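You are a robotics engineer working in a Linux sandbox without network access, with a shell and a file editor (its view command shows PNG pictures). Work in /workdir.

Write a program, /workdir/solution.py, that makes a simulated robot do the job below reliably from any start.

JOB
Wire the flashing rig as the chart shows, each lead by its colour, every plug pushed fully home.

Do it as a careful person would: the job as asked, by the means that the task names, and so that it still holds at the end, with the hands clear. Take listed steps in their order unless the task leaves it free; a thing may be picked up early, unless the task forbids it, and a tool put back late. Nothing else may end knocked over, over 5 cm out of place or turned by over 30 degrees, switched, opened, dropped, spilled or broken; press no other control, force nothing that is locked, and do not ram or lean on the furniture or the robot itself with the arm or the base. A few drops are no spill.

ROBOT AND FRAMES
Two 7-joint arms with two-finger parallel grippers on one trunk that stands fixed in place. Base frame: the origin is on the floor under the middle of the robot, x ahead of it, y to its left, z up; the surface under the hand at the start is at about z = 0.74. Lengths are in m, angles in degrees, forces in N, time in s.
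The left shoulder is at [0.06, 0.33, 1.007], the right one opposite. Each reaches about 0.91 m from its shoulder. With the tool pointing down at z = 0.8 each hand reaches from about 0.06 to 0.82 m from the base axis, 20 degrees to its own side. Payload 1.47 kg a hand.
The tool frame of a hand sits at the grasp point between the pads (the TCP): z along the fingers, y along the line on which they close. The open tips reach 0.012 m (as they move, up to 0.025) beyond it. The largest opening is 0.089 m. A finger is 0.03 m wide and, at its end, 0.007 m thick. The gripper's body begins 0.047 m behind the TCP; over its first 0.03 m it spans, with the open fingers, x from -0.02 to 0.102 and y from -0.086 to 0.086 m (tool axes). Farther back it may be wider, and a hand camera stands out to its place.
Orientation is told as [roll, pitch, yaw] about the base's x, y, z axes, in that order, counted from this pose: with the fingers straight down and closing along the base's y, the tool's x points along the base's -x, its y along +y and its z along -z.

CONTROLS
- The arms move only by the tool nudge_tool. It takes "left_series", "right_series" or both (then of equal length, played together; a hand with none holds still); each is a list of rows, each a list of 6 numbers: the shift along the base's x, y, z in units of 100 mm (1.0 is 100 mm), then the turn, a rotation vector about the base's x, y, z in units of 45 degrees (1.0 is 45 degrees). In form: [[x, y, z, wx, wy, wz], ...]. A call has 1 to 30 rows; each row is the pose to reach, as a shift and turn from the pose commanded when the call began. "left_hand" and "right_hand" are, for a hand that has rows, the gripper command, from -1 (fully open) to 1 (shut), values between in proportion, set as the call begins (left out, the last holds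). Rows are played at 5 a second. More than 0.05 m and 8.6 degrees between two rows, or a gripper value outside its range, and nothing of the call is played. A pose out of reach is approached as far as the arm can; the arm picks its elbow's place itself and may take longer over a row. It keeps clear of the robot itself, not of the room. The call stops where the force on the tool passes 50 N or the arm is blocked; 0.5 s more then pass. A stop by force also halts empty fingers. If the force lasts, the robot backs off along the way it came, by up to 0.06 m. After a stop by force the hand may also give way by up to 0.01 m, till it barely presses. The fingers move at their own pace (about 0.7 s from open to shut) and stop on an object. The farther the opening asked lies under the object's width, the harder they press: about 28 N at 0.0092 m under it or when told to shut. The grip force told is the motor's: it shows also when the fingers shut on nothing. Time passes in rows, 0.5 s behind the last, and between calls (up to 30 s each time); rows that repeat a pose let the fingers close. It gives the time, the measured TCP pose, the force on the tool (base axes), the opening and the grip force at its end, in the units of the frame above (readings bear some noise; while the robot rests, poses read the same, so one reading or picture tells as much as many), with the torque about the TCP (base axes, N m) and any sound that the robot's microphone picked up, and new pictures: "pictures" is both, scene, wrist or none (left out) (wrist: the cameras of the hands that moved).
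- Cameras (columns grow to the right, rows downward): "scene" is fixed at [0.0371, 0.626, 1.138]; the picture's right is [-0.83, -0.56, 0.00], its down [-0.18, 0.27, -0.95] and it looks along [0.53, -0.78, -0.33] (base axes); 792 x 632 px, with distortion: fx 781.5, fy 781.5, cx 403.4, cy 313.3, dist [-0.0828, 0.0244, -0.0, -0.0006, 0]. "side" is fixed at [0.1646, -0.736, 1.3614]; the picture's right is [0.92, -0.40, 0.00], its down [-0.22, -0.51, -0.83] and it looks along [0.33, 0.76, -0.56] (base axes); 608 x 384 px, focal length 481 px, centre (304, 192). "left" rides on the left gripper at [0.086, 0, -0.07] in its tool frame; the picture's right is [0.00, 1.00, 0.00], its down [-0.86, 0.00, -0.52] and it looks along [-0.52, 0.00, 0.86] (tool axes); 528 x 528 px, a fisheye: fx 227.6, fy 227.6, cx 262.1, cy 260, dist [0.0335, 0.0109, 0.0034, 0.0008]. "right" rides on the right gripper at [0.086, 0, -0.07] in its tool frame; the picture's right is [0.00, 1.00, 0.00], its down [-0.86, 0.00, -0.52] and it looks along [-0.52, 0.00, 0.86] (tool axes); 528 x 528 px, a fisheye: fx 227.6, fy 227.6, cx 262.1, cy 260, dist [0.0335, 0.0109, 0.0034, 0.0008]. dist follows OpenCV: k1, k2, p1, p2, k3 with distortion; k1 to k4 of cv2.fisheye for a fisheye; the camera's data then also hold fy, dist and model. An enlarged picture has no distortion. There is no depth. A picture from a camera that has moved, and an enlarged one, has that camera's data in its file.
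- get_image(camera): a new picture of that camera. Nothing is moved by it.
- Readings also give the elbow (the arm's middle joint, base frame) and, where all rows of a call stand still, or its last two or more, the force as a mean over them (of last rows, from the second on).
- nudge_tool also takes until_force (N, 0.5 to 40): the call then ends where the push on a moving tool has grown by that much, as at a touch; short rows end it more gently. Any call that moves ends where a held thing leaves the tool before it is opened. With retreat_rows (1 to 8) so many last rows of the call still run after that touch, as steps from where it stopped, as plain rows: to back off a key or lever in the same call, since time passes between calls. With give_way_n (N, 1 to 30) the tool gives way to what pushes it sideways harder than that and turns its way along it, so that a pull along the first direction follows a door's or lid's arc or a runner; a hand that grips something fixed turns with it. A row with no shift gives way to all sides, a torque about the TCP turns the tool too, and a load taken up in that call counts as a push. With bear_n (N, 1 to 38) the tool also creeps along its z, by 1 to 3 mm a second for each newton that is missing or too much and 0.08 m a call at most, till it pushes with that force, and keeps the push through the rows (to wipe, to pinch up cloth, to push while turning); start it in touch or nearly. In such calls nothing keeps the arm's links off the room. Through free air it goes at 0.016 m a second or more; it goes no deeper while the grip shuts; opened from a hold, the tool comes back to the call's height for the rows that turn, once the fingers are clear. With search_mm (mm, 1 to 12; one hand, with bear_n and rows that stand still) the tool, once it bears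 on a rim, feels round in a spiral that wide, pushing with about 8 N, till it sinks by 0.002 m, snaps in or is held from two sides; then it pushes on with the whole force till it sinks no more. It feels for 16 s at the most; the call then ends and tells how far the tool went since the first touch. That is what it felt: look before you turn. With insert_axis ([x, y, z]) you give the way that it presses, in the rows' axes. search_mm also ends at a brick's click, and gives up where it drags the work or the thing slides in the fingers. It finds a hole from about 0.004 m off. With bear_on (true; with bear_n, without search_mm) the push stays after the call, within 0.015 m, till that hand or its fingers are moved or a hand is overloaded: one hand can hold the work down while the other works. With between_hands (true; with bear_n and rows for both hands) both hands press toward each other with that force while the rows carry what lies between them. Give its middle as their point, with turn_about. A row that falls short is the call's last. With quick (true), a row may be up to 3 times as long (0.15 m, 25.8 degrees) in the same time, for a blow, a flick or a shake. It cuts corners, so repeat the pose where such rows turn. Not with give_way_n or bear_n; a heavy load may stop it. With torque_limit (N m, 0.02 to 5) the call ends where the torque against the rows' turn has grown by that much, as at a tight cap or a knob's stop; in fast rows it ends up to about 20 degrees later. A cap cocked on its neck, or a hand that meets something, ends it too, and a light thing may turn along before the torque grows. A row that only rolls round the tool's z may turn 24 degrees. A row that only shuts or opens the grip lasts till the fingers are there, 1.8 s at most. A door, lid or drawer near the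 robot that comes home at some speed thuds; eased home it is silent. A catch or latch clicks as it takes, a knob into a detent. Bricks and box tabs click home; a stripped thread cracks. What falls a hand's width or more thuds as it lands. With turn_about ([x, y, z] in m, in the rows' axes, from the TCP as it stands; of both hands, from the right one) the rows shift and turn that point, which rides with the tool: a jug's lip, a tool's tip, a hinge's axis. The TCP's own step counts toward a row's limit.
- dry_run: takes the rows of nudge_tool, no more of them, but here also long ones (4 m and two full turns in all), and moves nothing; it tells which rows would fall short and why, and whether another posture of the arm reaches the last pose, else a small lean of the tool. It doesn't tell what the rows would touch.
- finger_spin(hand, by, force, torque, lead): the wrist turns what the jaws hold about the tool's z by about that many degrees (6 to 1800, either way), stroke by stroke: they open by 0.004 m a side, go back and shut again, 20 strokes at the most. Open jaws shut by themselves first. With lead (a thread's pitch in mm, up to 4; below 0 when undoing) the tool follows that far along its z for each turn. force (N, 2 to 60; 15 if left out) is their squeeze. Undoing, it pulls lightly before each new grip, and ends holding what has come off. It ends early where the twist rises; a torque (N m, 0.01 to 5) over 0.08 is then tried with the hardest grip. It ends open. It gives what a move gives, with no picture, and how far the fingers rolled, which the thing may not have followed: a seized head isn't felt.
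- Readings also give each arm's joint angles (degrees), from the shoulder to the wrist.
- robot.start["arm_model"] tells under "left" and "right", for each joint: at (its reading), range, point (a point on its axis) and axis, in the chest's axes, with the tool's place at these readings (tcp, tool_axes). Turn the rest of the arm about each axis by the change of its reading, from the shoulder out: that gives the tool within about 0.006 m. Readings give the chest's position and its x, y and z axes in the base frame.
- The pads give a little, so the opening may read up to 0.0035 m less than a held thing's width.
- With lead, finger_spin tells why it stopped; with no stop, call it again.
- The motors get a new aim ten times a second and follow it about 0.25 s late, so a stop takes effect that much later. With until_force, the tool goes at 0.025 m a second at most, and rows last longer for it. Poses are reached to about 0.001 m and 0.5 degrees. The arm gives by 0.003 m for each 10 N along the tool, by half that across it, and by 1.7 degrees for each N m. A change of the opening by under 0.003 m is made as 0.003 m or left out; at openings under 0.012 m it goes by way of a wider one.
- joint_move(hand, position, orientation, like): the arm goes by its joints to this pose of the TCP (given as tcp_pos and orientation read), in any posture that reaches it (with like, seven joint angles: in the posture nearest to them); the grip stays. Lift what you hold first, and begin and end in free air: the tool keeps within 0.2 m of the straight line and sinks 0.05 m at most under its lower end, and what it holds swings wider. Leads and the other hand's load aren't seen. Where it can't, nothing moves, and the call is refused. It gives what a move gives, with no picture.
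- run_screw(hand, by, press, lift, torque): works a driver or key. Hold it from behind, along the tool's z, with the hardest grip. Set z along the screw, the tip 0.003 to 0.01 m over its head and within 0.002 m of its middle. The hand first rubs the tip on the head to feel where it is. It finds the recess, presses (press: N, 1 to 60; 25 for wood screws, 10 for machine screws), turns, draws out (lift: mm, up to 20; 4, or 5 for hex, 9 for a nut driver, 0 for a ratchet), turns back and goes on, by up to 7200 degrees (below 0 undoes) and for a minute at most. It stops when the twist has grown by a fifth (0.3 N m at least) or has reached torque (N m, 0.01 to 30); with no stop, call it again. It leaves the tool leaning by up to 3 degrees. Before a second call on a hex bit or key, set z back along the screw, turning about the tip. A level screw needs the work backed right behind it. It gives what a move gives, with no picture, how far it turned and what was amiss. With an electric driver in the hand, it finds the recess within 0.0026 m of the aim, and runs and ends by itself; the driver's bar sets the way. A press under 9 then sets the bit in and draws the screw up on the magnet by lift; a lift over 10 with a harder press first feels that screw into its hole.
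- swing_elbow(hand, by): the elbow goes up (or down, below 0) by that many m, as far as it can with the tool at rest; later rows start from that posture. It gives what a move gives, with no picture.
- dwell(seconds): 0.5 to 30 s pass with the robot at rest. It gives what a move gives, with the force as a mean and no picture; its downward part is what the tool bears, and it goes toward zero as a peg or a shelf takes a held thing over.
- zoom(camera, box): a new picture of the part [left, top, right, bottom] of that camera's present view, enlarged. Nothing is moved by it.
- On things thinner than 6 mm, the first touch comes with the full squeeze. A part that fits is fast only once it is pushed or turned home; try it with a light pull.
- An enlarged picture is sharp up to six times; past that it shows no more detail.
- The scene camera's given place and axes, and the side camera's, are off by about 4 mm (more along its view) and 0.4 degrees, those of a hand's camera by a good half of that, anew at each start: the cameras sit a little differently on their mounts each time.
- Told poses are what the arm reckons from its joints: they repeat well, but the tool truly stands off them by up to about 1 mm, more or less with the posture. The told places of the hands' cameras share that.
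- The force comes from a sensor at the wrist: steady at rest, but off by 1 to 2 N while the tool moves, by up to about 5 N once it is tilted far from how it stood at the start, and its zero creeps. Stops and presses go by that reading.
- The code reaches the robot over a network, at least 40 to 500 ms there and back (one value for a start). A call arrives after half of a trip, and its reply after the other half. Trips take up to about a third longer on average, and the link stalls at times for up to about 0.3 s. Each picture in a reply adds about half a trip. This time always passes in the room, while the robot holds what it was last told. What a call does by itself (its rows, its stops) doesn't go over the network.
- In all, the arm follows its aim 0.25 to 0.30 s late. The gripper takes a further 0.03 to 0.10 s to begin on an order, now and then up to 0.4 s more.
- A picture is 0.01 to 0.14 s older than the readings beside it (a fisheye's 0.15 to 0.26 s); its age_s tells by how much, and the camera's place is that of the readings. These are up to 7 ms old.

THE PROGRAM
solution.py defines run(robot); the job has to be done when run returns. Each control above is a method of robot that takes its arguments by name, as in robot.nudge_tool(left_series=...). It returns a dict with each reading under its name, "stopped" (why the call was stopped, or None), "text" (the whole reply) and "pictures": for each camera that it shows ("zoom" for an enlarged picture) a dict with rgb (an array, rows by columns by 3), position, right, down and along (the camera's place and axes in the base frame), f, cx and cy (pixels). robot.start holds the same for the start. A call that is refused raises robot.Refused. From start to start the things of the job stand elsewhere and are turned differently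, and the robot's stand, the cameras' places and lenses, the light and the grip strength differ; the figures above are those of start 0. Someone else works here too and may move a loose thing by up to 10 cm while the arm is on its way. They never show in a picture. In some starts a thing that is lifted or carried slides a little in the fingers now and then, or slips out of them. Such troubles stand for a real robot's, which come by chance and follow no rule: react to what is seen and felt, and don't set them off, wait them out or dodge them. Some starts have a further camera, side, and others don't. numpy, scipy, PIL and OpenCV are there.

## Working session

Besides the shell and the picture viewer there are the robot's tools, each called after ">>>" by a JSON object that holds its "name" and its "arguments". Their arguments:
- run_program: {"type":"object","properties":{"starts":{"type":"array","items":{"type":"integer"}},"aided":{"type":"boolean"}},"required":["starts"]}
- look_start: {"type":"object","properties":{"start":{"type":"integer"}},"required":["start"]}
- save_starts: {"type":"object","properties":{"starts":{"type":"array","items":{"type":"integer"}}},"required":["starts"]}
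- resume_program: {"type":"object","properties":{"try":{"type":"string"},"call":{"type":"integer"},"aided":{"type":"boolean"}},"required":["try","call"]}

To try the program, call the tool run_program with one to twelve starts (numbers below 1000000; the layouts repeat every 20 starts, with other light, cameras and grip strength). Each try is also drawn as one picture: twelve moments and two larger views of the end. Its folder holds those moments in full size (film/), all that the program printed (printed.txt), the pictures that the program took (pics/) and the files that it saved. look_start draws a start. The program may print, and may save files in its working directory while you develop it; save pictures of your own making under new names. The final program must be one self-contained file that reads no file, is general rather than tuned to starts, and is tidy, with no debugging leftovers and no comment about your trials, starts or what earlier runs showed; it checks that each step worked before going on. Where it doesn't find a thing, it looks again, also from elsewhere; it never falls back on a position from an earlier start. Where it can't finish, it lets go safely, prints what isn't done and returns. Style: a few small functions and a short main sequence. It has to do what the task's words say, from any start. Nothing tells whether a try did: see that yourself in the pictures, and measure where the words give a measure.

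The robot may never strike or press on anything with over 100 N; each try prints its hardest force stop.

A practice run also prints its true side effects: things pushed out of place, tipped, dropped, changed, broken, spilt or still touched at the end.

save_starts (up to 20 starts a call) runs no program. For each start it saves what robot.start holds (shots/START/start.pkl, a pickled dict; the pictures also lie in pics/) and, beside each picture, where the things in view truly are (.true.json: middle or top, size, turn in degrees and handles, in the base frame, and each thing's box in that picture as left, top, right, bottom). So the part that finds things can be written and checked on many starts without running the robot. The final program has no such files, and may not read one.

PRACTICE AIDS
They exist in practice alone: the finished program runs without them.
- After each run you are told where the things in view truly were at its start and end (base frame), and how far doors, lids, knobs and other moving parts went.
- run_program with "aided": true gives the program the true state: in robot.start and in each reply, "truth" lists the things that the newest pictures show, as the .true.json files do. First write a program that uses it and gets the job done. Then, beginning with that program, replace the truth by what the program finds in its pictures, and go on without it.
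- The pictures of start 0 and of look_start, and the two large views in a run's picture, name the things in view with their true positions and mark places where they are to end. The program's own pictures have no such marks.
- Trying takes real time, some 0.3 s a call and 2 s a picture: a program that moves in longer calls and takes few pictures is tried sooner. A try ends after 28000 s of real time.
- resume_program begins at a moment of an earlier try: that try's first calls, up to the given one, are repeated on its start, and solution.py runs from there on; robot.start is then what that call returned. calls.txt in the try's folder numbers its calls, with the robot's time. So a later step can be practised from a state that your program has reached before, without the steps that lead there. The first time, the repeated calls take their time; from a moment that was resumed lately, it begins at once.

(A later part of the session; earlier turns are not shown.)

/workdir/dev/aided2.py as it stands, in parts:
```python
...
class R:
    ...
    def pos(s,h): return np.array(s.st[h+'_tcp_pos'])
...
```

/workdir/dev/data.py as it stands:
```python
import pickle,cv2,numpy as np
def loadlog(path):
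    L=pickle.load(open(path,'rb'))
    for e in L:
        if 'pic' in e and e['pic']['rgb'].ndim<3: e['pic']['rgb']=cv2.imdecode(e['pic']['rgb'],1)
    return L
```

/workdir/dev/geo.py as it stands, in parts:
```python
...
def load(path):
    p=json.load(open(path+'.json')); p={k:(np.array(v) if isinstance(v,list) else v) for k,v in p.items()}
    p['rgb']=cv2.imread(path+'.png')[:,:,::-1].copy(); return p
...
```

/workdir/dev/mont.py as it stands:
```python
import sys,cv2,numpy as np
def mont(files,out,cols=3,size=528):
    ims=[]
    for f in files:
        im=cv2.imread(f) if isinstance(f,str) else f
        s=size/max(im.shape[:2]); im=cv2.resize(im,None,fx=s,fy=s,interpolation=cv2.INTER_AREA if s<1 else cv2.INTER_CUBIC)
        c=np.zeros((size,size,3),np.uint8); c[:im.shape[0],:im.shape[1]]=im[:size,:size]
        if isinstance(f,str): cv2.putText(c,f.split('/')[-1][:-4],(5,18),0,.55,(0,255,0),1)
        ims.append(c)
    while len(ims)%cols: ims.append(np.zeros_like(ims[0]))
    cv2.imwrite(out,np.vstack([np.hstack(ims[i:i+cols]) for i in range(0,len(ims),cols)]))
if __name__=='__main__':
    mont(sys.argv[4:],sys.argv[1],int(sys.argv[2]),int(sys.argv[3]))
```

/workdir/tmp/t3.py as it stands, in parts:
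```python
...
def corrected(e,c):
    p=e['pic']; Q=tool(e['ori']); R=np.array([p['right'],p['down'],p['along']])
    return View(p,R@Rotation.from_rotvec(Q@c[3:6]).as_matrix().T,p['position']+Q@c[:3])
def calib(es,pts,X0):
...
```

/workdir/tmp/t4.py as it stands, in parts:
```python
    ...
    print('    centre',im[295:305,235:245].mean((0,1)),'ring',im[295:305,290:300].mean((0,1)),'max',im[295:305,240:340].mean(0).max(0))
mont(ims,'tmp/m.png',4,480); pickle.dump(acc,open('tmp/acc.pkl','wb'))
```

```bash
cd /workdir; cat > dev/sol.py <<'E'
"""Wire the flashing rig as its chart shows. Lengths are in mm, angles in degrees, forces in N."""
from collections import namedtuple
from functools import lru_cache
from itertools import product

import cv2
import numpy as np
from PIL import Image, ImageDraw, ImageFont
from scipy.optimize import least_squares
from scipy.spatial.transform import Rotation

Plug = namedtuple("Plug", "name colour width height nose nose_size")
Socket = namedtuple("Socket", "name letters face ring hole")
Sighting = namedtuple("Sighting", "score point yaw")

CREAM, DARK, RED, GREY, BLACK = (140, 125, 103), (36, 32, 30), (135, 28, 18), (70, 66, 61), (22, 17, 12)
MAT, METAL, LIGHT_INK = (125, 102, 75), (150, 143, 135), (180, 165, 145)

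# The chart: each lead's plug, then its left and its right socket (a name ends in the socket's label).
CHART = (
    (Plug("red", (200, 35, 28), 12, 12, 14, (4, 4)),
     Socket("DC SUPPLY PLUS", (31.3, 8.7), CREAM, RED, None),
     Socket("BOARD JIG PLUS", (31.3, 8.7), DARK, RED, None)),
    (Plug("black", (42, 41, 42), 12, 12, 14, (4, 4)),
     Socket("DC SUPPLY MINUS", (33.7, 7.7), CREAM, BLACK, None),
     Socket("BOARD JIG MINUS", (33.7, 7.7), DARK, BLACK, None)),
    (Plug("yellow", (225, 180, 40), 15, 13, 13, (12, 8)),
     Socket("BOARD JIG DATA", (32.2, 8.8), DARK, None, (12.8, 8.8)),
     Socket("SERVICE BOX JIG", (18.9, 8.8), RED, None, (12.8, 8.8))),
    (Plug("white", (230, 222, 210), 16, 10, 9, (12, 4.5)),
     Socket("SERVICE BOX HOST", (33.1, 8.8), RED, None, (13, 5.4)),
     Socket("COMPUTER TOOL", (33.4, 8.8), GREY, None, (13, 5.4))),
)
SOCKETS = [socket for _, *ends in CHART for socket in ends]

UP = np.array([0.0, 0.0, 1.0])
BODY = 28             # length of a plug's body
SOCKET_RISE = 26      # height of the sockets over the mat
NOMINAL_MAT = 746     # first guess of the mat's height
FINGER_REACH = 25     # how far the nearly shut fingertips reach below the TCP
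FULL_OPENING = 88.9
ELBOW_OUT = [90, -45, -75, 135, -55, 68, -130]
ATTEMPTS = 6

# Parts of a socket's drawing: half width, reach below and reach above the hole's middle.
WITH_LABEL, HOLE_ONLY, BETWEEN_FINGERS = (19, 11, 25), (11, 11, 11), (8, 3, 10)


class Miss(Exception):
    """A step did not work."""


def heading(yaw):
    """The level unit vectors ahead and to the left at this yaw."""
    cos, sin = np.cos(np.radians(yaw)), np.sin(np.radians(yaw))
    return np.array([cos, sin, 0.0]), np.array([-sin, cos, 0.0])


# ---------------------------------------------------------------- pictures

class View:
    """An enlarged picture whose camera pose is corrected by the hand's calibration."""

    def __init__(self, picture, hand_turn, mount):
        self.hand_turn = hand_turn
        self.eye = 1000 * picture["position"] + hand_turn.apply(mount[:3])
        axes = Rotation.from_rotvec(hand_turn.apply(mount[3:]), degrees=True).apply(
            [picture["right"], picture["down"], picture["along"]])
        self.matrix = np.array([[picture["f"], 0, picture["cx"]], [0, picture["f"], picture["cy"]], [0, 0, 1]]) @ axes
        self.image = log_colour(picture["rgb"])

    def patch(self, centre, across, down, size, res):
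        """The flat patch round centre, drawn square-on at res mm a pixel."""
        cols, rows = round(size[0] / res), round(size[1] / res)
        across, down = across * res / 2, down * res / 2
        corner = centre - across * (cols - 0.5) - down * (rows - 0.5)
        warp = self.matrix @ np.column_stack([across, down, corner - self.eye])
        fine = cv2.warpPerspective(self.image, warp, (2 * cols, 2 * rows), borderMode=cv2.BORDER_REPLICATE,
                                   flags=cv2.INTER_LINEAR | cv2.WARP_INVERSE_MAP)
        return cv2.resize(fine, (cols, rows), interpolation=cv2.INTER_AREA)

    def at_height(self, point, height):
        """Where the line of sight through point has this height."""
        return self.eye + (point - self.eye) * (height - self.eye[2]) / (point[2] - self.eye[2])


def log_colour(rgb):
    return np.log(np.float32(rgb) + 15)


def detail(image, res):
    """Band-pass a log-colour image, which removes exposure, colour cast and soft shadows."""
    grain = np.random.default_rng(0).standard_normal(image.shape, np.float32) * 0.005
    return cv2.GaussianBlur(image, (0, 0), 0.7) - cv2.GaussianBlur(image, (0, 0), 3 / res) + grain


def summit(values):
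    """The index of the largest value, to a fraction."""
    k = int(np.argmax(values))
    if not 0 < k < len(values) - 1:
        return k
    before, top, after = values[k - 1:k + 2]
    return k + 0.5 * (before - after) / min(before - 2 * top + after, -1e-12)


def best_fit(scores, res):
    """The best score of a template match, and its offset (across, down) from the patch's centre."""
    row, col = np.unravel_index(np.argmax(scores), scores.shape)
    at = np.array([summit(scores[row]), summit(scores[:, col])])
    return scores[row, col], (at - (np.array(scores.shape[::-1]) - 1) / 2) * res


def correlate(image, template):
    return cv2.matchTemplate(image, template, cv2.TM_CCOEFF_NORMED)


def cut(drawing, res, size):
    """The middle of a drawing made at 10 pixels a mm, as a template."""
    image = detail(cv2.resize(log_colour(drawing), None, fx=0.1 / res, fy=0.1 / res, interpolation=cv2.INTER_AREA), res)
    cols, rows = (round((have - want / res) / 2) for have, want in zip(image.shape[1::-1], size))
    return image[rows:-rows, cols:-cols]


# ---------------------------------------------------------------- finding sockets

@lru_cache(None)
def socket_template(socket, res, part):
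    """A drawing of the socket under its label."""
    half_width, below, above = part
    drawing = Image.new("RGB", (640, 800), socket.face)
    pen = ImageDraw.Draw(drawing)
    x, y = 320, 400 + 5 * (above - below)

    def frame(width, height):
        return [x - 5 * width, y - 5 * height, x + 5 * width - 1, y + 5 * height - 1]

    if socket.ring:
        for diameter, colour in ((18.2, METAL), (16.6, socket.ring), (6.0, METAL), (4.4, BLACK)):
            pen.ellipse(frame(diameter, diameter), colour)
    else:
        pen.rectangle(frame(socket.hole[0] + 1.6, socket.hole[1] + 1.6), METAL)
        pen.rectangle(frame(*socket.hole), BLACK)
    text = Image.new("L", (500, 150))
    ImageDraw.Draw(text).text((10, 10), socket.name.split()[-1], 255, ImageFont.load_default(100), stroke_width=3)
    text = text.crop(text.getbbox()).resize([round(10 * length) for length in socket.letters])
    drawing.paste(BLACK if socket.face == CREAM else LIGHT_INK, (x - text.width // 2, y - 178 - text.height // 2), text)
    return cut(drawing, res, (2 * half_width, below + above))


def match_socket(view, socket, guess, yaw, play, res, part):
    """Match the socket's drawing on the upright plane through guess, up to play (across, down) away."""
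    half_width, below, above = part
    right = -heading(yaw)[1]
    size = (2 * (half_width + play[0]), below + above + 2 * play[1])
    image = detail(view.patch(guess + UP * (above - below) / 2, right, -UP, size, res), res)
    score, (across, down) = best_fit(correlate(image, socket_template(socket, res, part)), res)
    return Sighting(score, view.at_height(guess + right * across - UP * down, guess[2]), yaw)


def scan_for_socket(view, socket, centre, reach):
    """The best match of the socket within reach of centre."""
    planes = np.arange(-reach, reach + 1, 20)
    return max((match_socket(view, socket, centre + [x, 0, 0], 0, (reach, 20), 0.8, WITH_LABEL) for x in planes),
               key=lambda sighting: sighting.score)


def face_yaw(view, point):
    """The yaw of a box's face: the one at which its edges and letters come out level."""
    yaws = np.arange(-30, 31)
    faces = (view.patch(point - 3 * UP, -heading(yaw)[1], -UP, (44, 56), 0.3) for yaw in yaws)
    return yaws[0] + summit([np.sum(np.diff(face, axis=0).mean(1) ** 2) for face in faces])


def measure_socket(view, socket, guess):
    """The socket's exact place in a close view, once its label tells it from the others."""
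    rough = scan_for_socket(view, socket, guess, 20).point
    yaw = face_yaw(view, rough)
    fits = {other: match_socket(view, other, rough, yaw, (4, 4), 0.4, WITH_LABEL) for other in SOCKETS}
    if fits[socket].score < max(0.55, *(fit.score for fit in fits.values())):
        raise Miss("the socket is not where it was sighted")
    return match_socket(view, socket, fits[socket].point, yaw, (2, 2), 0.2, HOLE_ONLY)


# ---------------------------------------------------------------- finding plugs

def plug_template(plug, lean, res):
    """A drawing of the plug's outline on the mat, pointing right, for a line of sight with this lean."""
    drawing = np.full((480, 880, 3), MAT, np.uint8)
    front, back = BODY / 2, -BODY / 2
    for ends, (width, height), colour in (((front, front + plug.nose), plug.nose_size, METAL),
                                          ((back, front), (plug.width, plug.height), plug.colour),
                                          ((back - 10, back), (7, 6), plug.colour),
                                          ((back - 30, back), (4, 3), plug.colour)):
        corners = [np.array([x, y * width]) + lean * z * height for x, y, z in product(ends, (-0.5, 0.5), (-0.5, 0.5))]
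        cv2.fillConvexPoly(drawing, cv2.convexHull(np.int32(np.array(corners) * 10 + [440, 240])), colour)
    return cut(drawing, res, (60, plug.width + 14))


def plug_scores(view, plug, centre, yaw, play, res):
    """How well the plug fits, at this yaw, at each place up to play away from centre."""
    ahead, left = heading(yaw)
    sight = centre - view.eye
    template = plug_template(plug, np.array([sight @ ahead, sight @ left]) / -sight[2], res)
    size = (60 + 2 * play, plug.width + 14 + 2 * play)
    return correlate(detail(view.patch(centre, ahead, left, size, res), res), template)


def match_plug(view, plug, guess, yaw, play, res):
    score, offset = best_fit(plug_scores(view, plug, guess, yaw, play, res), res)
    return Sighting(score, guess + offset @ heading(yaw), yaw)


def measure_plug(view, plug, guess, yaw, res):
    """The middle of the plug's body and its yaw, near a guess of both."""
    for step, play in ((5, 10), (1.5, 4)):
        fits = [match_plug(view, plug, guess, yaw + step * k, play, res) for k in range(-3, 4)]
        best = summit([fit.score for fit in fits])
        score, guess, _ = fits[round(best)]
        yaw += step * (best - 3)
    return Sighting(score, guess, yaw)


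def scan_for_plugs(view, plug, centre, reach):
    """All plugs of this kind that lie within about reach of centre."""
    rough = []
    for yaw in range(-180, 180, 15):
        scores = plug_scores(view, plug, centre, yaw, reach, 1.0)
        peaks = (scores > 0.4) & (scores == cv2.dilate(scores, np.ones((15, 15))))
        rough += [Sighting(scores[row, col], centre + np.array([col - reach, row - reach]) @ heading(yaw), yaw)
                  for row, col in np.argwhere(peaks)]
    distinct = []
    for fit in sorted(rough, key=lambda fit: -fit.score):
        if all(np.linalg.norm(fit.point - other.point) > 15 for other in distinct):
            distinct.append(fit)
    fits = [measure_plug(view, plug, fit.point, fit.yaw, 0.5) for fit in distinct[:8]]
    return fits
E
cat > tmp/t5.py <<'E'
import sys,time,pickle; sys.path.insert(0,'dev')
from data import *; from sol import *
np.set_printoptions(precision=1,suppress=True,linewidth=170)
CAL=pickle.load(open('tmp/cal.pkl','rb'))
names=dict(zip('sP jP sM jM jD bJ bH cT'.split(),SOCKETS)); PL={c[0].name:c[0] for c in CHART}
def mk(e,s):
    q=CAL[s,e['hand']]; return View(e['pic'],Rotation.from_euler('xyz',e['ori'],degrees=True),np.r_[q[:3]*1000,np.degrees(q[3:6])]),q[8]*1000
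what=sys.argv[1]
for s in (2,4,8,10,13):
    L=loadlog(f'runs/013_start{s}/log.pkl'); print('start',s)
    S={e['tag'].split()[1]:e['X']*1000 for e in L if e['tag'].startswith('sock')}
    for e in L:
        v,z=mk(e,s); t=time.time()
        if e['tag']=='survey' and what=='survey':
            c=np.array([520,e['pos'][1]*1000,772])
            out=[]
            for n,k in names.items():
                f=scan_for_socket(v,k,c,160); d=np.linalg.norm(f.point-S[n]); out.append(f"{n}:{f.score:.2f}{'' if d<10 else '!'}")
            print(e['hand'],' '.join(out),round(time.time()-t,2))
        if e['tag'].startswith('sock') and what=='sock':
            n=e['tag'].split()[1]; X=S[n].copy(); X[2]=z; f=measure_socket(v,names[n],X+[8,-6,0])
            sc=sorted((round(float(match_socket(v,k,f.point,f.yaw,(4,4),0.4,WITH_LABEL).score),2) for k in SOCKETS),reverse=True)
            print(' ',n,round(f.score,2),f.point-X,round(f.yaw,1),sc[:2],round(time.time()-t,2))
        if e['tag'].startswith('lead') and what=='lead':
            for c,p in PL.items():
                if c!=e['tag'].split()[1] and s!=4: continue
                X=e['X']*1000; X[2]=z-26+p.height/2; T=[np.array(k['centre'])*1000+[(p.nose+38)/2-p.nose-14,0,0]*np.array([1,0,0]) for k in e['known'][c+' plug']]
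                fs=scan_for_plugs(v,p,X,130)
                print(' ',e['tag'],c,[(round(float(f.score),2),int(min(np.linalg.norm((f.point-k)[:2]) for k in T)),round(f.yaw)) for f in fs],round(time.time()-t,2)); t=time.time()
        if e['tag'].startswith('plug') and what=='plug':
            p=PL[e['tag'].split()[1]]; X=e['X']*1000; X[2]=z-26+p.height/2; X[0]+=(p.nose+38)/2-p.nose-14
            f=measure_plug(v,p,X+[4,-3,0],7,0.25); print(' ',p.name,round(f.score,2),f.point-X,round(f.yaw,1),e['known'][p.name+' plug'][0]['yaw']+90,round(time.time()-t,2))
E
python3 tmp/t5.py survey; python3 tmp/t5.py sock | head -19; python3 tmp/t5.py lead; python3 tmp/t5.py plug
```

```text
start 2
left sP:0.80 jP:0.32! sM:0.81 jM:0.36! jD:0.29! bJ:0.28! bH:0.26! cT:0.39! 1.16
right sP:0.36! jP:0.77 sM:0.37! jM:0.35! jD:0.80 bJ:0.79 bH:0.85 cT:0.86 1.07
start 4
left sP:0.77 jP:0.29! sM:0.75 jM:0.36! jD:0.38! bJ:0.29! bH:0.25! cT:0.33! 1.09
right sP:0.37! jP:0.68 sM:0.38! jM:0.35! jD:0.68 bJ:0.66 bH:0.66 cT:0.73 1.08
start 8
left sP:0.79 jP:0.76 sM:0.78 jM:0.71 jD:0.34! bJ:0.29! bH:0.33! cT:0.39! 1.13
right sP:0.29! jP:0.34! sM:0.36! jM:0.39! jD:0.38! bJ:0.73 bH:0.78 cT:0.85 1.12
start 10
left sP:0.86 jP:0.82 sM:0.87 jM:0.80 jD:0.82 bJ:0.29! bH:0.34! cT:0.37! 1.15
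right sP:0.36! jP:0.34! sM:0.35! jM:0.33! jD:0.40! bJ:0.37! bH:0.83 cT:0.90 1.16
start 13
left sP:0.78 jP:0.81 sM:0.82 jM:0.76 jD:0.82 bJ:0.73 bH:0.38! cT:0.41! 1.15
right sP:0.37! jP:0.32! sM:0.32! jM:0.26! jD:0.30! bJ:0.38! bH:0.43! cT:0.90 1.13
start 2
  sP 0.93 [-1.4  0.2  0. ] -0.0 [0.93, 0.43] 0.23
  sM 0.95 [-1.1  2.1  0. ] -0.1 [0.88, 0.4] 0.17
  jM 0.91 [-1.  -0.8  0. ] -0.1 [0.84, 0.32] 0.15
  jP 0.92 [-1.2  1.1  0. ] -0.0 [0.94, 0.33] 0.16
  jD 0.97 [-1.1 -0.8  0. ] -0.5 [0.89, 0.33] 0.16
  bJ 0.98 [-1.3 -0.8  0. ] -0.4 [0.86, 0.33] 0.14
  bH 0.97 [-1.5 -1.   0. ] -0.3 [0.93, 0.49] 0.16
  cT 0.96 [-1.6 -0.8  0. ] -0.3 [0.96, 0.44] 0.14
start 4
  sP 0.92 [-0.4  0.3  0. ] -1.2 [0.93, 0.44] 0.14
  sM 0.93 [-0.7  2.3  0. ] -1.1 [0.87, 0.42] 0.13
  jM 0.92 [-0.6 -0.6  0. ] -1.2 [0.86, 0.36] 0.13
  jP 0.91 [-0.7  1.4  0. ] -1.2 [0.93, 0.33] 0.13
  jD 0.94 [-1.1  0.1  0. ] -1.2 [0.91, 0.33] 0.14
  bJ 0.92 [-0.3  0.5  0. ] -1.4 [0.83, 0.36] 0.12
  bH 0.94 [-0.4  0.6  0. ] -1.1 [0.89, 0.47] 0.15
  cT 0.92 [-0.5  0.7  0. ] -1.3 [0.91, 0.43] 0.15
start 8
start 2
  lead red red [(0.55, 0, 0), (0.37, 90, -166), (0.38, 76, -1)] 0.83
  lead black black [(0.67, 1, 0), (0.36, 43, 8), (0.41, 94, 1), (0.41, 127, 19), (0.4, 107, -165), (0.27, 126, -177), (0.41, 109, -6), (0.42, 130, -20)] 1.33
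  lead yellow yellow [(0.57, 0, 1), (0.53, 0, -2)] 0.72
  lead white white [(0.69, 1, 0), (0.69, 1, -1), (0.53, 89, -179), (0.36, 98, -170), (0.32, 28, -181), (0.26, 54, 1)] 1.13
start 4
  lead red red [(0.55, 0, -2)] 0.53
  lead red black [(0.39, 99, 1), (0.32, 35, 9), (0.36, 198, -1), (0.45, 91, 160), (0.56, 0, -2), (0.33, 76, -175), (0.39, 63, 166)] 1.09
  lead red yellow [] 0.44
  lead red white [(0.24, 466, -1), (0.3, 453, -11), (0.44, 317, -30), (0.3, 451, -185), (0.26, 458, 4), (0.38, 319, 169), (0.32, 451, -182)] 1.13
  lead black red [(0.54, 1, 0)] 0.51
  lead black black [(0.68, 1, -1), (0.35, 110, -176), (0.42, 93, 0), (0.37, 28, 11), (0.4, 94, 0), (0.38, 27, -12)] 1.0
  lead black yellow [(0.44, 0, -2)] 0.54
  lead black white [(0.27, 135, -2), (0.41, 183, -3), (0.38, 271, -181), (0.41, 183, -3), (0.32, 297, -182)] 0.91
  lead yellow red [] 0.45
  lead yellow black [(0.61, 0, 0), (0.33, 128, -178), (0.41, 105, -5), (0.37, 218, -1), (0.45, 149, 2), (0.38, 129, 13)] 1.01
  lead yellow yellow [(0.67, 0, 0), (0.55, 0, -2)] 0.65
  lead yellow white [(0.54, 47, -3), (0.76, 0, -2), (0.39, 141, 0), (0.39, 132, 169), (0.37, 179, -181), (0.31, 30, -183)] 1.02
  lead white red [] 0.47
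  lead white black [(0.41, 217, -180), (0.42, 219, 0), (0.31, 290, -185), (0.41, 234, -158), (0.37, 199, -16), (0.36, 386, -160)] 0.99
  lead white yellow [] 0.45
  lead white white [(0.78, 1, 0), (0.82, 0, -1), (0.29, 56, 0), (0.44, 101, -167), (0.72, 3, 0), (0.5, 88, -180), (0.38, 110, 162), (0.35, 31, -182)] 1.16
start 8
  lead red red [(0.55, 2, -1)] 0.53
  lead black black [(0.69, 2, -1), (0.43, 94, 1), (0.42, 106, -164), (0.42, 113, 164), (0.34, 111, -175), (0.41, 131, -19), (0.37, 42, 8), (0.53, 2, -1)] 1.16
  lead yellow yellow [(0.65, 2, 1), (0.59, 3, -1)] 0.63
  lead white white [(0.81, 2, 1), (0.78, 3, 0), (0.53, 90, -179), (0.25, 52, 7), (0.38, 99, -165), (0.34, 29, -181)] 0.98
start 10
  lead red red [(0.57, 2, 0), (0.38, 93, -166), (0.38, 78, -1)] 0.69
  lead black black [(0.68, 2, 0), (0.36, 42, 9), (0.42, 94, 0), (0.41, 131, 19), (0.43, 131, -20)] 0.88
  lead yellow yellow [(0.59, 0, 1), (0.5, 1, -1)] 0.64
  lead white white [(0.71, 0, 1), (0.65, 0, -1), (0.54, 88, -178), (0.32, 29, -182), (0.36, 100, -163)] 0.89
start 13
  lead red red [(0.5, 1, 0), (0.34, 72, 0)] 0.61
  lead black black [(0.67, 1, 0), (0.42, 89, 0), (0.4, 100, -167), (0.27, 131, -176), (0.37, 49, -5), (0.37, 115, 6)] 1.02
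  lead yellow yellow [(0.45, 1, 1)] 0.56
  lead white white [(0.76, 3, 0), (0.79, 2, -1), (0.53, 91, -179), (0.29, 55, 5), (0.37, 131, 29), (0.43, 94, -172)] 1.07
start 2
  red 0.53 [-0.7 -0.2  0. ] -0.8 0.0 0.29
  black 0.55 [-0.6  0.2  0. ] -0.8 0.0 0.3
  yellow 0.66 [ 0.2 -0.6  0. ] -0.2 0.0 0.3
  white 0.8 [ 1.8 -0.4  0. ] -0.3 0.0 0.31
start 4
  red 0.57 [0.5 0.3 0. ] -1.7 -1.0 0.27
  black 0.63 [1.4 0.  0. ] -1.6 -1.0 0.27
  yellow 0.64 [-0.2  0.4  0. ] -1.2 -1.0 0.28
  white 0.81 [1.8 0.6 0. ] -1.1 -1.0 0.28
start 8
  red 0.57 [-0.3 -2.4  0. ] -0.8 0.0 0.28
  black 0.63 [-0.1 -2.6  0. ] -0.6 0.0 0.26
  yellow 0.65 [-0.2 -2.2  0. ] 0.3 0.0 0.27
  white 0.82 [ 1.3 -2.2  0. ] 0.3 0.0 0.28
start 10
  red 0.51 [-1.4 -2.1  0. ] -0.7 0.0 0.27
  black 0.45 [-1.5 -1.2  0. ] -1.2 0.0 0.27
  yellow 0.62 [ 0.9 -0.3  0. ] -0.2 0.0 0.27
  white 0.78 [ 0.4 -0.2  0. ] -0.1 0.0 0.27
start 13
  red 0.39 [1.6 0.  0. ] -0.8 0.0 0.26
  black 0.55 [ 1.5 -0.2  0. ] -0.6 0.0 0.26
  yellow 0.46 [1.5 0.5 0. ] -0.3 0.0 0.26
  white 0.8 [3.2 0.7 0. ] -0.3 0.0 0.28
```

```bash
cd /workdir; cat > tmp/t6.py <<'E'
exec(open('tmp/t5.py').read().split("what=sys")[0])
ims=[]
for s in (2,13):
    L=loadlog(f'runs/013_start{s}/log.pkl')
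    for e in L:
        if e['tag'].startswith('plug'):
            v,z=mk(e,s); p=PL[e['tag'].split()[1]]; X=e['X']*1000; X[2]=z-26+p.height/2; X[0]+=(p.nose+38)/2-p.nose-14
            f=measure_plug(v,p,X,0,0.25); a,l=heading(f.yaw); si=f.point-v.eye
            T=plug_template(p,np.array([si@a,si@l])/-si[2],0.125); I=detail(v.patch(f.point,a,l,(60,p.width+14),0.125),0.125)
            ims.append(cv2.resize(np.hstack([I,T]),(960,240))[:,:,::-1]*130+128)
cv2.imwrite('tmp/m.png',np.hstack([np.vstack(ims[:4]),np.vstack(ims[4:])]).clip(0,255).astype(np.uint8))
E
python3 tmp/t6.py
```

```text
(no output)
```

View /workdir/tmp/m.png

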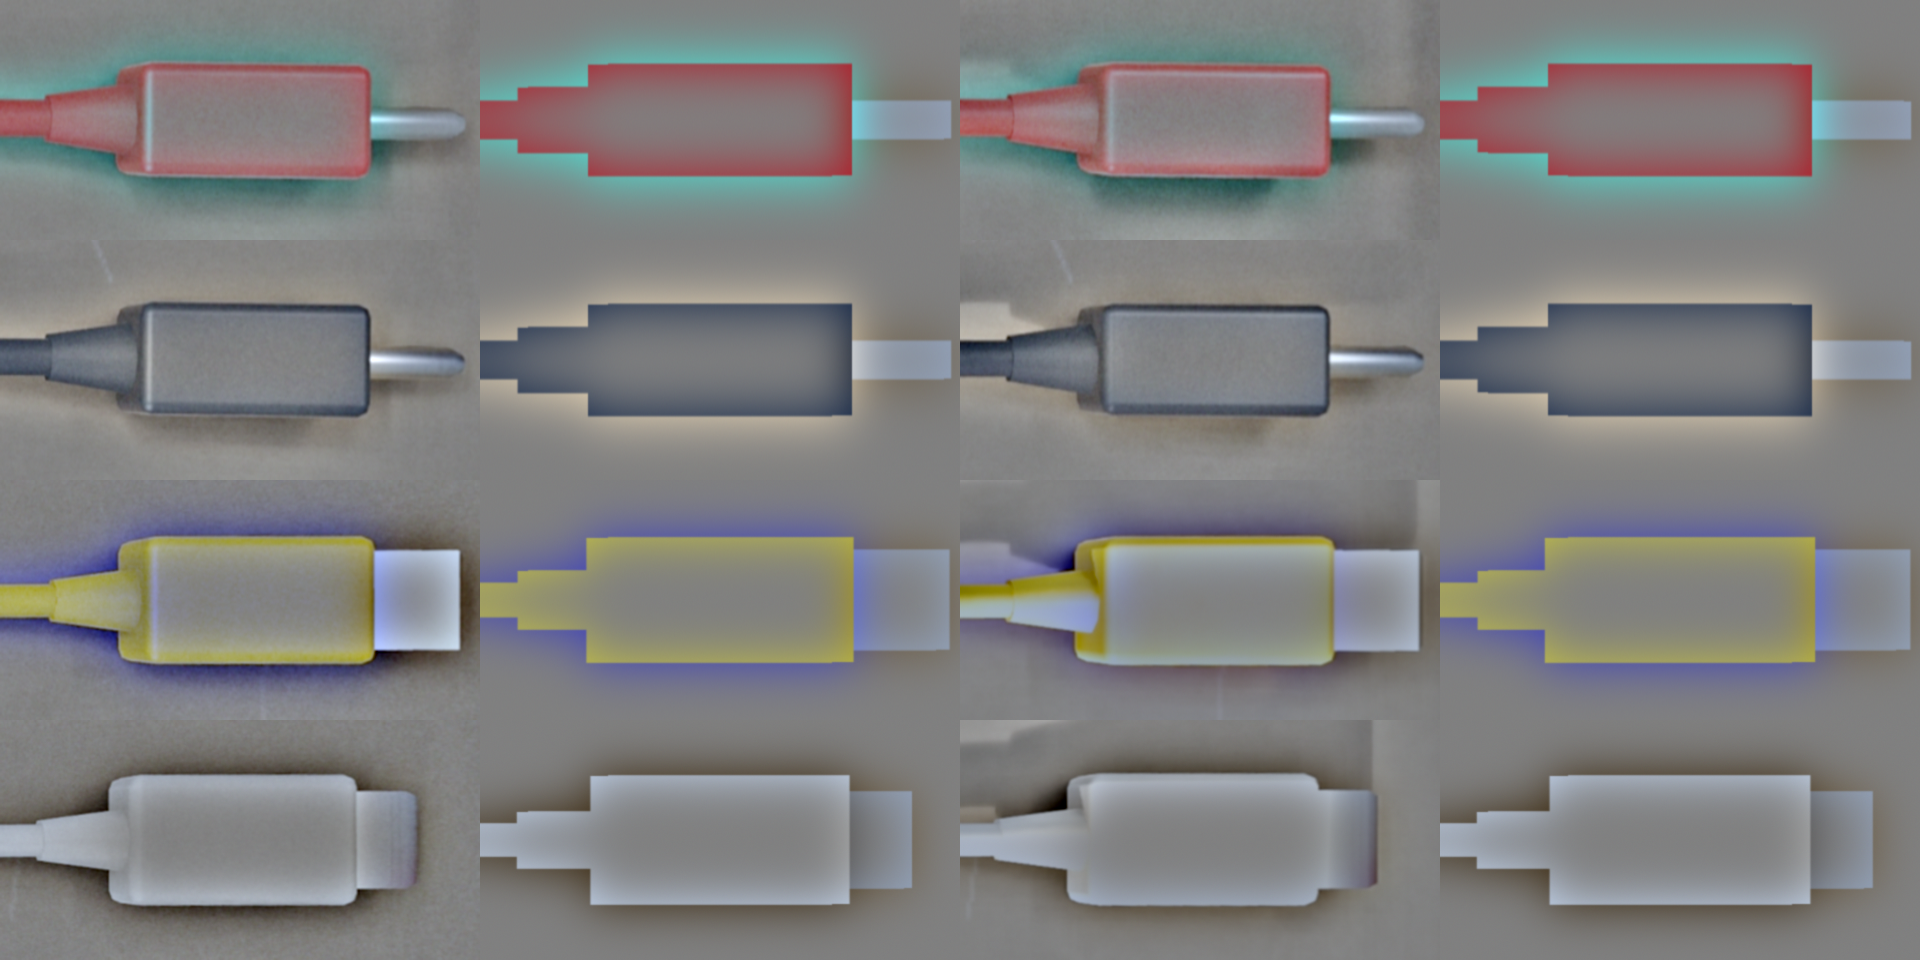

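```bash
cd /workdir; python3 - <<'E'
s=open('dev/sol.py').read()
s=s.replace('''def cut(drawing, res, size):
    """The middle of a drawing made at 10 pixels a mm, as a template."""
    image = detail(cv2.resize(log_colour(drawing), None, fx=0.1 / res, fy=0.1 / res, interpolation=cv2.INTER_AREA), res)
''','''def cut(drawing, res, size, style):
    """The middle of a drawing made at 10 pixels a mm, as a template."""
    image = style(cv2.resize(log_colour(drawing), None, fx=0.1 / res, fy=0.1 / res, interpolation=cv2.INTER_AREA), res)
''')
s=s.replace("cut(drawing, res, (2 * half_width, below + above))","cut(drawing, res, (2 * half_width, below + above), detail)")
s=s.replace("cut(drawing, res, (60, plug.width + 14))","cut(drawing, res, (60, plug.width + MARG), hues)")
s=s.replace("plug.width + 14 + 2 * play","plug.width + MARG + 2 * play")
s=s.replace("correlate(detail(view.patch(centre, ahead, left, size, res), res), template)","correlate(hues(view.patch(centre, ahead, left, size, res), res), template)")
s=s.replace('''def summit(values):''','''import os
LUM,SIG,MARG=eval(os.environ.get('PAR','0.6,8,14'))
def hues(image, res):
    """Play down brightness against hue in a log-colour image, which weakens hard shadows."""
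    grain = np.random.default_rng(0).standard_normal(image.shape, np.float32) * 0.005
    image = image - LUM * image.mean(2, keepdims=True)
    return image - (cv2.GaussianBlur(image, (0, 0), SIG / res) if SIG else 0) + grain


def summit(values):''')
s=s.replace('''    front, back = BODY / 2, -BODY / 2
    for ends, (width, height), colour in (((front, front + plug.nose), plug.nose_size, METAL),
                                          ((back, front), (plug.width, plug.height), plug.colour),
                                          ((back - 10, back), (7, 6), plug.colour),
                                          ((back - 30, back), (4, 3), plug.colour)):
''','''    end = BODY / 2
    for ends, (width, height), colour in (((0, end + plug.nose), plug.nose_size, METAL),
                                          ((0.8 - end, end - 0.8), (plug.width, plug.height), plug.colour),
                                          ((-end - 10, 0), (6.5, 3), plug.colour),
                                          ((-end - 30, 0), (4, 3), plug.colour)):
''')
s=s.replace("(150, 143, 135), (180","(165, 158, 150), (180")
open('dev/sol.py','w').write(s)
E
cat > tmp/t7.py <<'E'
exec(open('tmp/t5.py').read().split("what=sys")[0])
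good={c:[] for c in PL}; bad={c:[] for c in PL}; close={c:[] for c in PL}; err={c:[] for c in PL}
for s in (2,4,8,10,13):
    L=loadlog(f'runs/013_start{s}/log.pkl')
    for e in L:
        if not e['tag'].startswith(('lead','plug')): continue
        v,z=mk(e,s); c=e['tag'].split()[1]; p=PL[c]; X=e['X']*1000; X[2]=z-26+p.height/2; off=(p.nose+38)/2-p.nose-14
        if e['tag'].startswith('lead'):
            T=[np.array(k['centre'])*1000+[off,0,0] for k in e['known'][c+' plug']]; fs=scan_for_plugs(v,p,X-[30,0,0],90)
            for k in T: good[c].append(max([f.score for f in fs if np.linalg.norm((f.point-k)[:2])<6 and abs(f.yaw)<10]+[0]))
            bad[c].append(max([f.score for f in fs if min(np.linalg.norm((f.point-k)[:2]) for k in T)>6 or abs(f.yaw)>10]+[0]))
        else:
            X[0]+=off; f=measure_plug(v,p,X+[4,-3,0],7,0.25); close[c].append(f.score); err[c].append((f.point-X)[0])
for c in PL: print(c,'good',np.sort(good[c])[[0,1,5]].round(2).tolist(),'bad',round(max(bad[c]),2),'close',round(min(close[c]),2),'dx',np.array(err[c]))
E
for P in 0.6,8,14 0.6,0,14 0.75,0,14 0.4,0,14; do echo $P; PAR=$P python3 tmp/t7.py; done
```

```text
0.6,8,14
red good [0.6700000166893005, 0.7200000286102295, 0.8700000047683716] bad 0.53 close 0.82 dx [-0.1  0.9  0.2 -0.8  2.1]
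black good [0.0, 0.0, 0.78] bad 0.57 close 0.63 dx [-0.   2.   0.4 -0.9  2.1]
yellow good [0.5199999809265137, 0.6600000262260437, 0.7900000214576721] bad 0.45 close 0.6 dx [0.9 0.5 0.4 1.5 2.1]
white good [0.8100000023841858, 0.8500000238418579, 0.8600000143051147] bad 0.5 close 0.88 dx [ 0.9  0.9  0.4 -0.5  2.3]
0.6,0,14
red good [0.7300000190734863, 0.7799999713897705, 0.8899999856948853] bad 0.47 close 0.86 dx [-0.1  0.9  0.2 -0.9  2.1]
black good [0.0, 0.63, 0.83] bad 0.57 close 0.72 dx [-0.1  2.   0.4 -1.   2.1]
yellow good [0.5899999737739563, 0.7200000286102295, 0.8600000143051147] bad 0.37 close 0.64 dx [0.9 0.5 0.3 1.5 2. ]
white good [0.8500000238418579, 0.8500000238418579, 0.9100000262260437] bad 0.54 close 0.88 dx [ 0.9  0.9  0.5 -0.3  2.3]
0.75,0,14
red good [0.8299999833106995, 0.8500000238418579, 0.9300000071525574] bad 0.47 close 0.92 dx [-0.1  0.9  0.2 -0.9  2.1]
black good [0.6100000143051147, 0.6899999976158142, 0.8299999833106995] bad 0.53 close 0.78 dx [-0.1  2.   0.3 -1.   2.1]
yellow good [0.6299999952316284, 0.7699999809265137, 0.8899999856948853] bad 0.4 close 0.68 dx [0.9 0.5 0.3 1.5 2. ]
white good [0.8600000143051147, 0.8700000047683716, 0.9100000262260437] bad 0.48 close 0.9 dx [ 0.8  0.8  0.4 -0.4  2.2]
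0.4,0,14
red good [0.6000000238418579, 0.6499999761581421, 0.8299999833106995] bad 0.48 close 0.77 dx [-0.1  0.9  0.2 -0.9  2.1]
black good [0.0, 0.6, 0.83] bad 0.58 close 0.69 dx [-0.   2.   0.4 -1.   2.1]
yellow good [0.5600000023841858, 0.6600000262260437, 0.8100000023841858] bad 0 close 0.61 dx [0.9 0.4 0.3 1.4 1.9]
white good [0.8399999737739563, 0.8500000238418579, 0.8999999761581421] bad 0.58 close 0.87 dx [ 1.   1.   0.5 -0.3  2.4]
```

```bash
cd /workdir; sed -i "s/np.sort(good\[c\])\[\[0,1,5\]\].round(2).tolist()/[round(float(x),2) for x in np.sort(good[c])[[0,1,5]]]/" tmp/t7.py; (for P in 0.85,0,14 0.8,0,20; do echo $P; PAR=$P python3 tmp/t7.py; done) > tmp/a.txt & (for P in 0.8,0,10 0.8,15,14; do echo $P; PAR=$P python3 tmp/t7.py; done) > tmp/b.txt; wait; cat tmp/a.txt tmp/b.txt
```

```text
0.85,0,14
red good [0.88, 0.88, 0.95] bad 0.47 close 0.94 dx [-0.1  0.9  0.2 -0.9  2.1]
black good [0.72, 0.77, 0.83] bad 0.52 close 0.83 dx [-0.1  1.9  0.3 -1.   2.1]
yellow good [0.66, 0.8, 0.91] bad 0.49 close 0.7 dx [0.9 0.5 0.4 1.5 2. ]
white good [0.88, 0.89, 0.92] bad 0.45 close 0.9 dx [ 0.7  0.7  0.2 -0.6  2.1]
0.8,0,20
red good [0.87, 0.88, 0.94] bad 0.5 close 0.93 dx [-0.1  0.9  0.2 -0.9  2.1]
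black good [0.68, 0.74, 0.83] bad 0.52 close 0.82 dx [-0.1  2.   0.3 -1.   2.1]
yellow good [0.65, 0.8, 0.91] bad 0.47 close 0.7 dx [0.9 0.5 0.4 1.5 2. ]
white good [0.84, 0.87, 0.88] bad 0.45 close 0.89 dx [ 0.8  0.8  0.3 -0.5  2.2]
0.8,0,10
red good [0.84, 0.86, 0.94] bad 0.45 close 0.93 dx [-0.1  0.9  0.2 -0.9  2.1]
black good [0.63, 0.7, 0.83] bad 0.55 close 0.8 dx [-0.1  2.   0.3 -1.   2.1]
yellow good [0.64, 0.78, 0.9] bad 0.53 close 0.68 dx [0.9 0.5 0.4 1.5 2. ]
white good [0.87, 0.88, 0.92] bad 0.54 close 0.9 dx [ 0.8  0.8  0.3 -0.5  2.2]
0.8,15,14
red good [0.84, 0.86, 0.94] bad 0.48 close 0.93 dx [-0.1  0.9  0.2 -0.8  2.2]
black good [0.64, 0.7, 0.83] bad 0.58 close 0.8 dx [-0.1  2.   0.4 -1.   2.1]
yellow good [0.61, 0.77, 0.89] bad 0.47 close 0.67 dx [0.9 0.5 0.4 1.5 2. ]
white good [0.87, 0.88, 0.91] bad 0.49 close 0.91 dx [ 0.8  0.8  0.3 -0.6  2.2]
```

```bash
cd /workdir; python3 - <<'E'
s=open('dev/sol.py').read()
a=s.index("import os\nLUM"); b=s.index("def summit(values)")
s=s[:a]+'''def hues(image):
    """Play down brightness against hue in a log-colour image, which weakens hard shadows."""
    return with_grain(image - 0.85 * image.mean(2, keepdims=True))


'''+s[b:]
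a=s.index("def detail(image, res)"); b=s.index("def hues(")
s=s[:a]+'''def with_grain(image):
    """A little grain keeps blank areas from matching anything."""
    return image + 0.005 * np.random.default_rng(0).standard_normal(image.shape, np.float32)


def detail(image, res):
    """Band-pass a log-colour image, which removes exposure, colour cast and soft shadows."""
    return with_grain(cv2.GaussianBlur(image, (0, 0), 0.7) - cv2.GaussianBlur(image, (0, 0), 3 / res))


'''+s[b:]
a=s.index("def cut(drawing"); b=s.index("# ---------------------------------------------------------------- finding sockets")
s=s[:a]+'''def shrink(drawing, res):
    """A drawing made at 10 pixels a mm, in log colour at res mm a pixel."""
    return cv2.resize(log_colour(drawing), None, fx=0.1 / res, fy=0.1 / res, interpolation=cv2.INTER_AREA)


def middle(image, size, res):
    cols, rows = (round((have - want / res) / 2) for have, want in zip(image.shape[1::-1], size))
    return image[rows:-rows, cols:-cols]


'''+s[b:]
s=s.replace("cut(drawing, res, (2 * half_width, below + above), detail)","middle(detail(shrink(drawing, res), res), (2 * half_width, below + above), res)")
s=s.replace("cut(drawing, res, (60, plug.width + MARG), hues)","middle(hues(shrink(drawing, res)), (60, plug.width + 14), res)")
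s=s.replace("plug.width + MARG + 2","plug.width + 14 + 2").replace("hues(view.patch(centre, ahead, left, size, res), res)","hues(view.patch(centre, ahead, left, size, res))")
s+='''

def mirror_line(view, plug, top, yaw):
    """The point beside top on the held plug's line of symmetry."""
    ahead, left = heading(yaw)
    for margin in (8, 3, 3):
        image = view.patch(top + 6 * ahead, left, ahead, (plug.width + margin, 24), 0.1)
        edges = np.abs(np.diff(cv2.GaussianBlur(image, (0, 0), 2), axis=1)).sum(2)
        symmetry = sum(np.convolve(row, row) for row in edges)
        top = top + left * 0.05 * (summit(symmetry) - (len(symmetry) - 1) / 2)
    return top


def plug_rear(view, plug, top, yaw, play):
    """The rear end of the held plug as it shows between the fingers."""
    ahead, left = heading(yaw)
    image = view.patch(top - 19 * ahead, ahead, left, (40, 30), 0.2)
    return middle(detail(image, 0.4), (22 + 2 * play, plug.width - 1), 0.2)
'''
open('dev/sol.py','w').write(s)
E
cat > tmp/t8.py <<'E'
import sys,glob,re; sys.path.insert(0,'dev')
from sol import *; from geo import load
from mont import mont
np.set_printoptions(precision=2,suppress=True,linewidth=170)
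PL={c[0].name:c[0] for c in CHART}; ims=[]
for s in (1,3,4,9,13,18):
    f=sorted(glob.glob(f'runs/008_start{s}/pics/*_zoom.png')); txt=open(f'runs/008_start{s}/log.txt').read().split('PLUG ')[1:]
    print('start',s,len(f),len(txt))
    for i,t in enumerate(txt):
        if 'LOST' in t or 3*i+1>=len(f): break
        h,c=t.split()[:2]; p=PL[c]; out=[]; rear=[]
        for j,tag in ((0,'shut'),(1,'pre')):
            m=re.search(r'\n'+tag+r' +t=\S+ p=\[(.*?)\] o=\[(.*?)\]',t); pos=np.array(m[1].split(),float); o=np.array(m[2].split(','),float)
            Q=Rotation.from_euler('xyz',o,degrees=True); v=View(load(f[3*i+j][:-4]),Q,np.zeros(6))
            if j==0: held=np.array([3,0,746+p.height-pos[2]]); 
            top=pos+Q.apply(held); m=mirror_line(v,p,top,o[2]); d=Q.inv().apply(m-pos); out.append(d[1])
            if j==0: held[1]=d[1]; top=pos+Q.apply(held)
            rear.append(plug_rear(v,p,top,o[2],6*j))
            if j==1:
                a,l=heading(o[2]); k=[k for k in CHART if k[0]==p][0][1+i%2]; g=pos+Q.apply(held)+a*(14+p.nose+3); g[2]=772
                sf=match_socket(v,k,g,o[2],(4,5),0.2,BETWEEN_FINGERS)
        sc,off=best_fit(correlate(rear[1],rear[0]),0.2)
        print(' ',h,c,np.array(out),'slide',round(sc,2),off[0].round(2),'sock',round(sf.score,2),sf.point-g)
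        if s==1: ims.append(np.vstack([np.pad(rear[0],((0,0),(30,30),(0,0))),rear[1]])[:,:,::-1]*200+128)
mont([i.clip(0,255).astype(np.uint8) for i in ims],'tmp/m.png',4,340)
E
python3 tmp/t8.py
```

```text
start 1 24 8
  left red [-0.18 -0.05] slide 0.77 -0.6 sock 0.7 [-4.53  0.29  0.  ]
  left red [ 0.18 -0.14] slide 0.71 -0.3 sock 0.72 [-3.35  2.09  0.  ]
  left black [ 0.04 -0.29] slide 0.73 -0.06 sock 0.69 [-3.82  1.74  0.  ]
  right black [-0.58 -0.47] slide 0.7 -0.29 sock 0.76 [-0.12  0.42  0.  ]
  right yellow [-0.3  -0.28] slide 0.87 -0.77 sock 0.78 [-0.48  1.23  0.  ]
  right yellow [-0.62 -0.61] slide 0.84 -0.22 sock 0.6 [0.46 1.71 0.  ]
  right white [-0.41 -0.78] slide 0.77 -0.09 sock 0.74 [-0.42  0.16  0.  ]
  right white [-0.07 -0.49] slide 0.72 -0.56 sock 0.69 [0.16 1.09 0.  ]
start 3 24 8
  left red [1.55 1.71] slide 0.77 0.19 sock 0.73 [-0.93  0.37  0.  ]
  left red [1.67 1.73] slide 0.86 0.36 sock 0.8 [-0.58  0.56  0.  ]
  left black [1.83 1.79] slide 0.76 -0.06 sock 0.72 [-0.39  2.36  0.  ]
  left black [2.12 1.88] slide 0.64 -0.78 sock 0.75 [-1.14 -1.22  0.  ]
  left yellow [1.53 1.84] slide 0.74 -0.45 sock 0.66 [0.95 0.53 0.  ]
  right yellow [-1.27 -1.32] slide 0.78 -0.01 sock 0.57 [0.43 1.22 0.  ]
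  right white [-1.46 -1.48] slide 0.93 0.08 sock 0.56 [-0.08  1.35  0.  ]
  right white [-1.38 -1.72] slide 0.8 0.12 sock 0.77 [1.34 0.43 0.  ]
start 4 24 8
  left red [-1.8  -1.63] slide 0.87 -0.02 sock 0.7 [-4.59  0.9   0.  ]
  left red [-2.03 -0.57] slide 0.55 1.15 sock 0.69 [-4.74  2.06  0.  ]
  left black [-1.85 -1.68] slide 0.8 -0.24 sock 0.73 [-4.25  1.69  0.  ]
  right black [-0.7  -0.78] slide 0.66 -0.77 sock 0.77 [-2.31 -0.57  0.  ]
  right yellow [-0.59 -0.83] slide 0.5 -0.31 sock 0.83 [-3.45 -0.2   0.  ]
  right yellow [-0.87 -0.88] slide 0.89 -0.34 sock 0.72 [-2.27 -0.28  0.  ]
  right white [-0.81 -0.78] slide 0.86 -0.06 sock 0.6 [-4.66  0.12  0.  ]
  right white [-0.85 -0.79] slide 0.61 -0.29 sock 0.39 [ 5.04 -1.44  0.  ]
start 9 24 8
  left red [-0.42 -0.52] slide 0.7 0.03 sock 0.74 [0.26 0.14 0.  ]
  left red [-0.44 -0.82] slide 0.52 0.03 sock 0.7 [-1.65  0.1   0.  ]
  left black [-0.66 -0.44] slide 0.72 0.11 sock 0.72 [0.4  2.64 0.  ]
  left black [-0.84 -0.59] slide 0.64 0.25 sock 0.8 [ 0.36 -1.55  0.  ]
  left yellow [-0.63 -0.8 ] slide 0.85 -0.42 sock 0.67 [ 0.1  -0.31  0.  ]
  left yellow [-0.46 -0.46] slide 0.89 -0.3 sock 0.72 [-0.4  -0.99  0.  ]
  right white [-1.2 -1.3] slide 0.9 0.06 sock 0.62 [-5.   -0.49  0.  ]
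  right white [-1.28 -0.83] slide 0.93 0.01 sock 0.67 [-4.39  0.49  0.  ]
start 13 23 8
  left red [0.74 0.87] slide 0.59 -0.55 sock 0.71 [-3.41 -0.23  0.  ]
  left red [0.7  0.67] slide 0.72 -0.13 sock 0.74 [-2.84  0.61  0.  ]
  left black [0.47 0.89] slide 0.31 0.33 sock 0.66 [-2.67  1.89  0.  ]
  left black [0.76 0.65] slide 0.62 -0.07 sock 0.85 [-1.69 -1.4   0.  ]
  left yellow [0.76 0.93] slide 0.77 0.35 sock 0.8 [-2.94 -0.08  0.  ]
start 18 24 8
  left red [2.42 2.27] slide 0.8 0.21 sock 0.73 [-1.87  0.37  0.  ]
  left red [2.62 2.58] slide 0.72 0.17 sock 0.64 [-2.76  1.29  0.  ]
  left black [2.55 2.16] slide 0.72 0.0 sock 0.67 [-1.69  2.09  0.  ]
  left black [2.53 2.57] slide 0.57 0.12 sock 0.7 [-1.96 -0.38  0.  ]
  left yellow [2.33 2.67] slide 0.67 -0.09 sock 0.76 [-2.27  0.47  0.  ]
  right yellow [0.36 0.43] slide 0.85 0.34 sock 0.53 [ 4.25 -0.45  0.  ]
  right white [0.05 0.22] slide 0.9 -0.06 sock 0.6 [ 3.9  -0.83  0.  ]
  right white [0.27 0.45] slide 0.9 -0.05 sock 0.64 [ 2.9  -0.29  0.  ]
```

```bash
cd /workdir; cat > tmp/t8.py <<'E'
import sys,glob,re; sys.path.insert(0,'dev')
from sol import *; from geo import load
from mont import mont
np.set_printoptions(precision=2,suppress=True,linewidth=170)
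PL={c[0].name:c[0] for c in CHART}; ims=[]
C=np.array([[0,1,0],[0.856,0,0.517],[0.517,0,-0.856]])
for s in (1,3,4,9,13,18):
    f=sorted(glob.glob(f'runs/008_start{s}/pics/*_zoom.png')); txt=open(f'runs/008_start{s}/log.txt').read().split('PLUG ')[1:]
    line=[]
    for i,t in enumerate(txt):
        if 'LOST' in t or 3*i+1>=len(f): break
        h,c=t.split()[:2]; p=PL[c]; out=[]; rear=[]
        for j,tag in ((0,'shut'),(1,'pre')):
            pic=load(f[3*i+j][:-4]); Q=Rotation.from_matrix(np.array([pic['right'],pic['down'],pic['along']]).T@C); pos=pic['position']*1000-Q.apply([-86,0,70]); o=Q.as_euler('xyz',degrees=True)
            v=View(pic,Q,np.zeros(6))
            if j==0: held=np.array([3,0,746+p.height-pos[2]]); 
            top=pos+Q.apply(held); m=mirror_line(v,p,top,o[2]); d=Q.inv().apply(m-pos); out.append(d[1])
            if j==0: held[1]=d[1]; top=pos+Q.apply(held)
            rear.append(plug_rear(v,p,top,o[2],6*j))
        sc,off=best_fit(correlate(rear[1],rear[0]),0.2)
        line.append(f"{h[0]}{c[:2]} {out[0]:.2f}/{out[1]:.2f} ({sc:.2f},{off[0]:.1f})")
        if (s,i) in ((4,1),(13,2),(4,4),(9,1)): ims+=[cv2.imread(f[3*i]),cv2.imread(f[3*i+1])]
    print(s,' '.join(line))
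mont(ims,'tmp/m.png',4,440)
E
python3 tmp/t8.py
```

```text
1 lre -0.43/-0.44 (0.83,0.0) lre -0.44/-0.45 (0.81,0.1) lbl -0.45/-0.51 (0.86,-0.0) rbl -0.56/-0.57 (0.74,-0.0) rye -0.58/-0.58 (0.91,-0.0) rye -0.58/-0.57 (0.85,-0.0) rwh -0.67/-0.61 (0.94,-0.0) rwh -0.67/-0.66 (0.92,-0.1)
3 lre 1.46/1.44 (0.81,0.0) lre 1.47/1.45 (0.87,0.1) lbl 1.46/1.44 (0.78,0.0) lbl 1.51/1.47 (0.72,-0.1) lye 1.44/1.46 (0.88,-0.2) rye -1.75/-1.78 (0.78,-0.2) rwh -1.88/-1.89 (0.92,-0.3) rwh -0.65/-1.88 (0.94,0.0)
4 lre -1.60/-1.56 (0.91,0.0) lre -1.65/-0.15 (0.70,0.5) lbl -1.62/-1.56 (0.84,-0.0) rbl -1.16/-1.15 (0.68,-0.1) rye -1.17/-1.06 (0.67,-0.1) rye -1.12/-1.14 (0.89,-0.0) rwh -1.07/-1.09 (0.87,-0.0) rwh -1.12/-1.11 (0.62,-0.2)
9 lre -0.96/-0.95 (0.73,0.0) lre -0.98/-0.99 (0.71,0.0) lbl -1.02/-0.98 (0.77,0.1) lbl -0.95/-0.97 (0.75,-0.1) lye -0.94/-0.96 (0.90,-0.1) lye -0.91/-0.88 (0.90,0.1) rwh -1.14/-1.15 (0.92,-0.0) rwh -1.18/-0.76 (0.93,-0.0)
13 lre 0.81/0.80 (0.62,-0.0) lre 0.77/0.78 (0.72,0.1) lbl 0.77/0.76 (0.63,-0.1) lbl 0.80/0.74 (0.64,-0.0) lye 0.76/0.81 (0.80,-0.0)
18 lre 3.14/2.97 (0.81,0.1) lre 3.21/3.15 (0.73,-0.0) lbl 3.16/2.90 (0.76,0.1) lbl 3.12/2.94 (0.67,0.1) lye 3.16/3.14 (0.85,-0.0) rye 0.48/0.45 (0.86,-0.1) rwh 0.54/0.54 (0.94,-0.0) rwh 0.54/0.51 (0.95,-0.0)
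```

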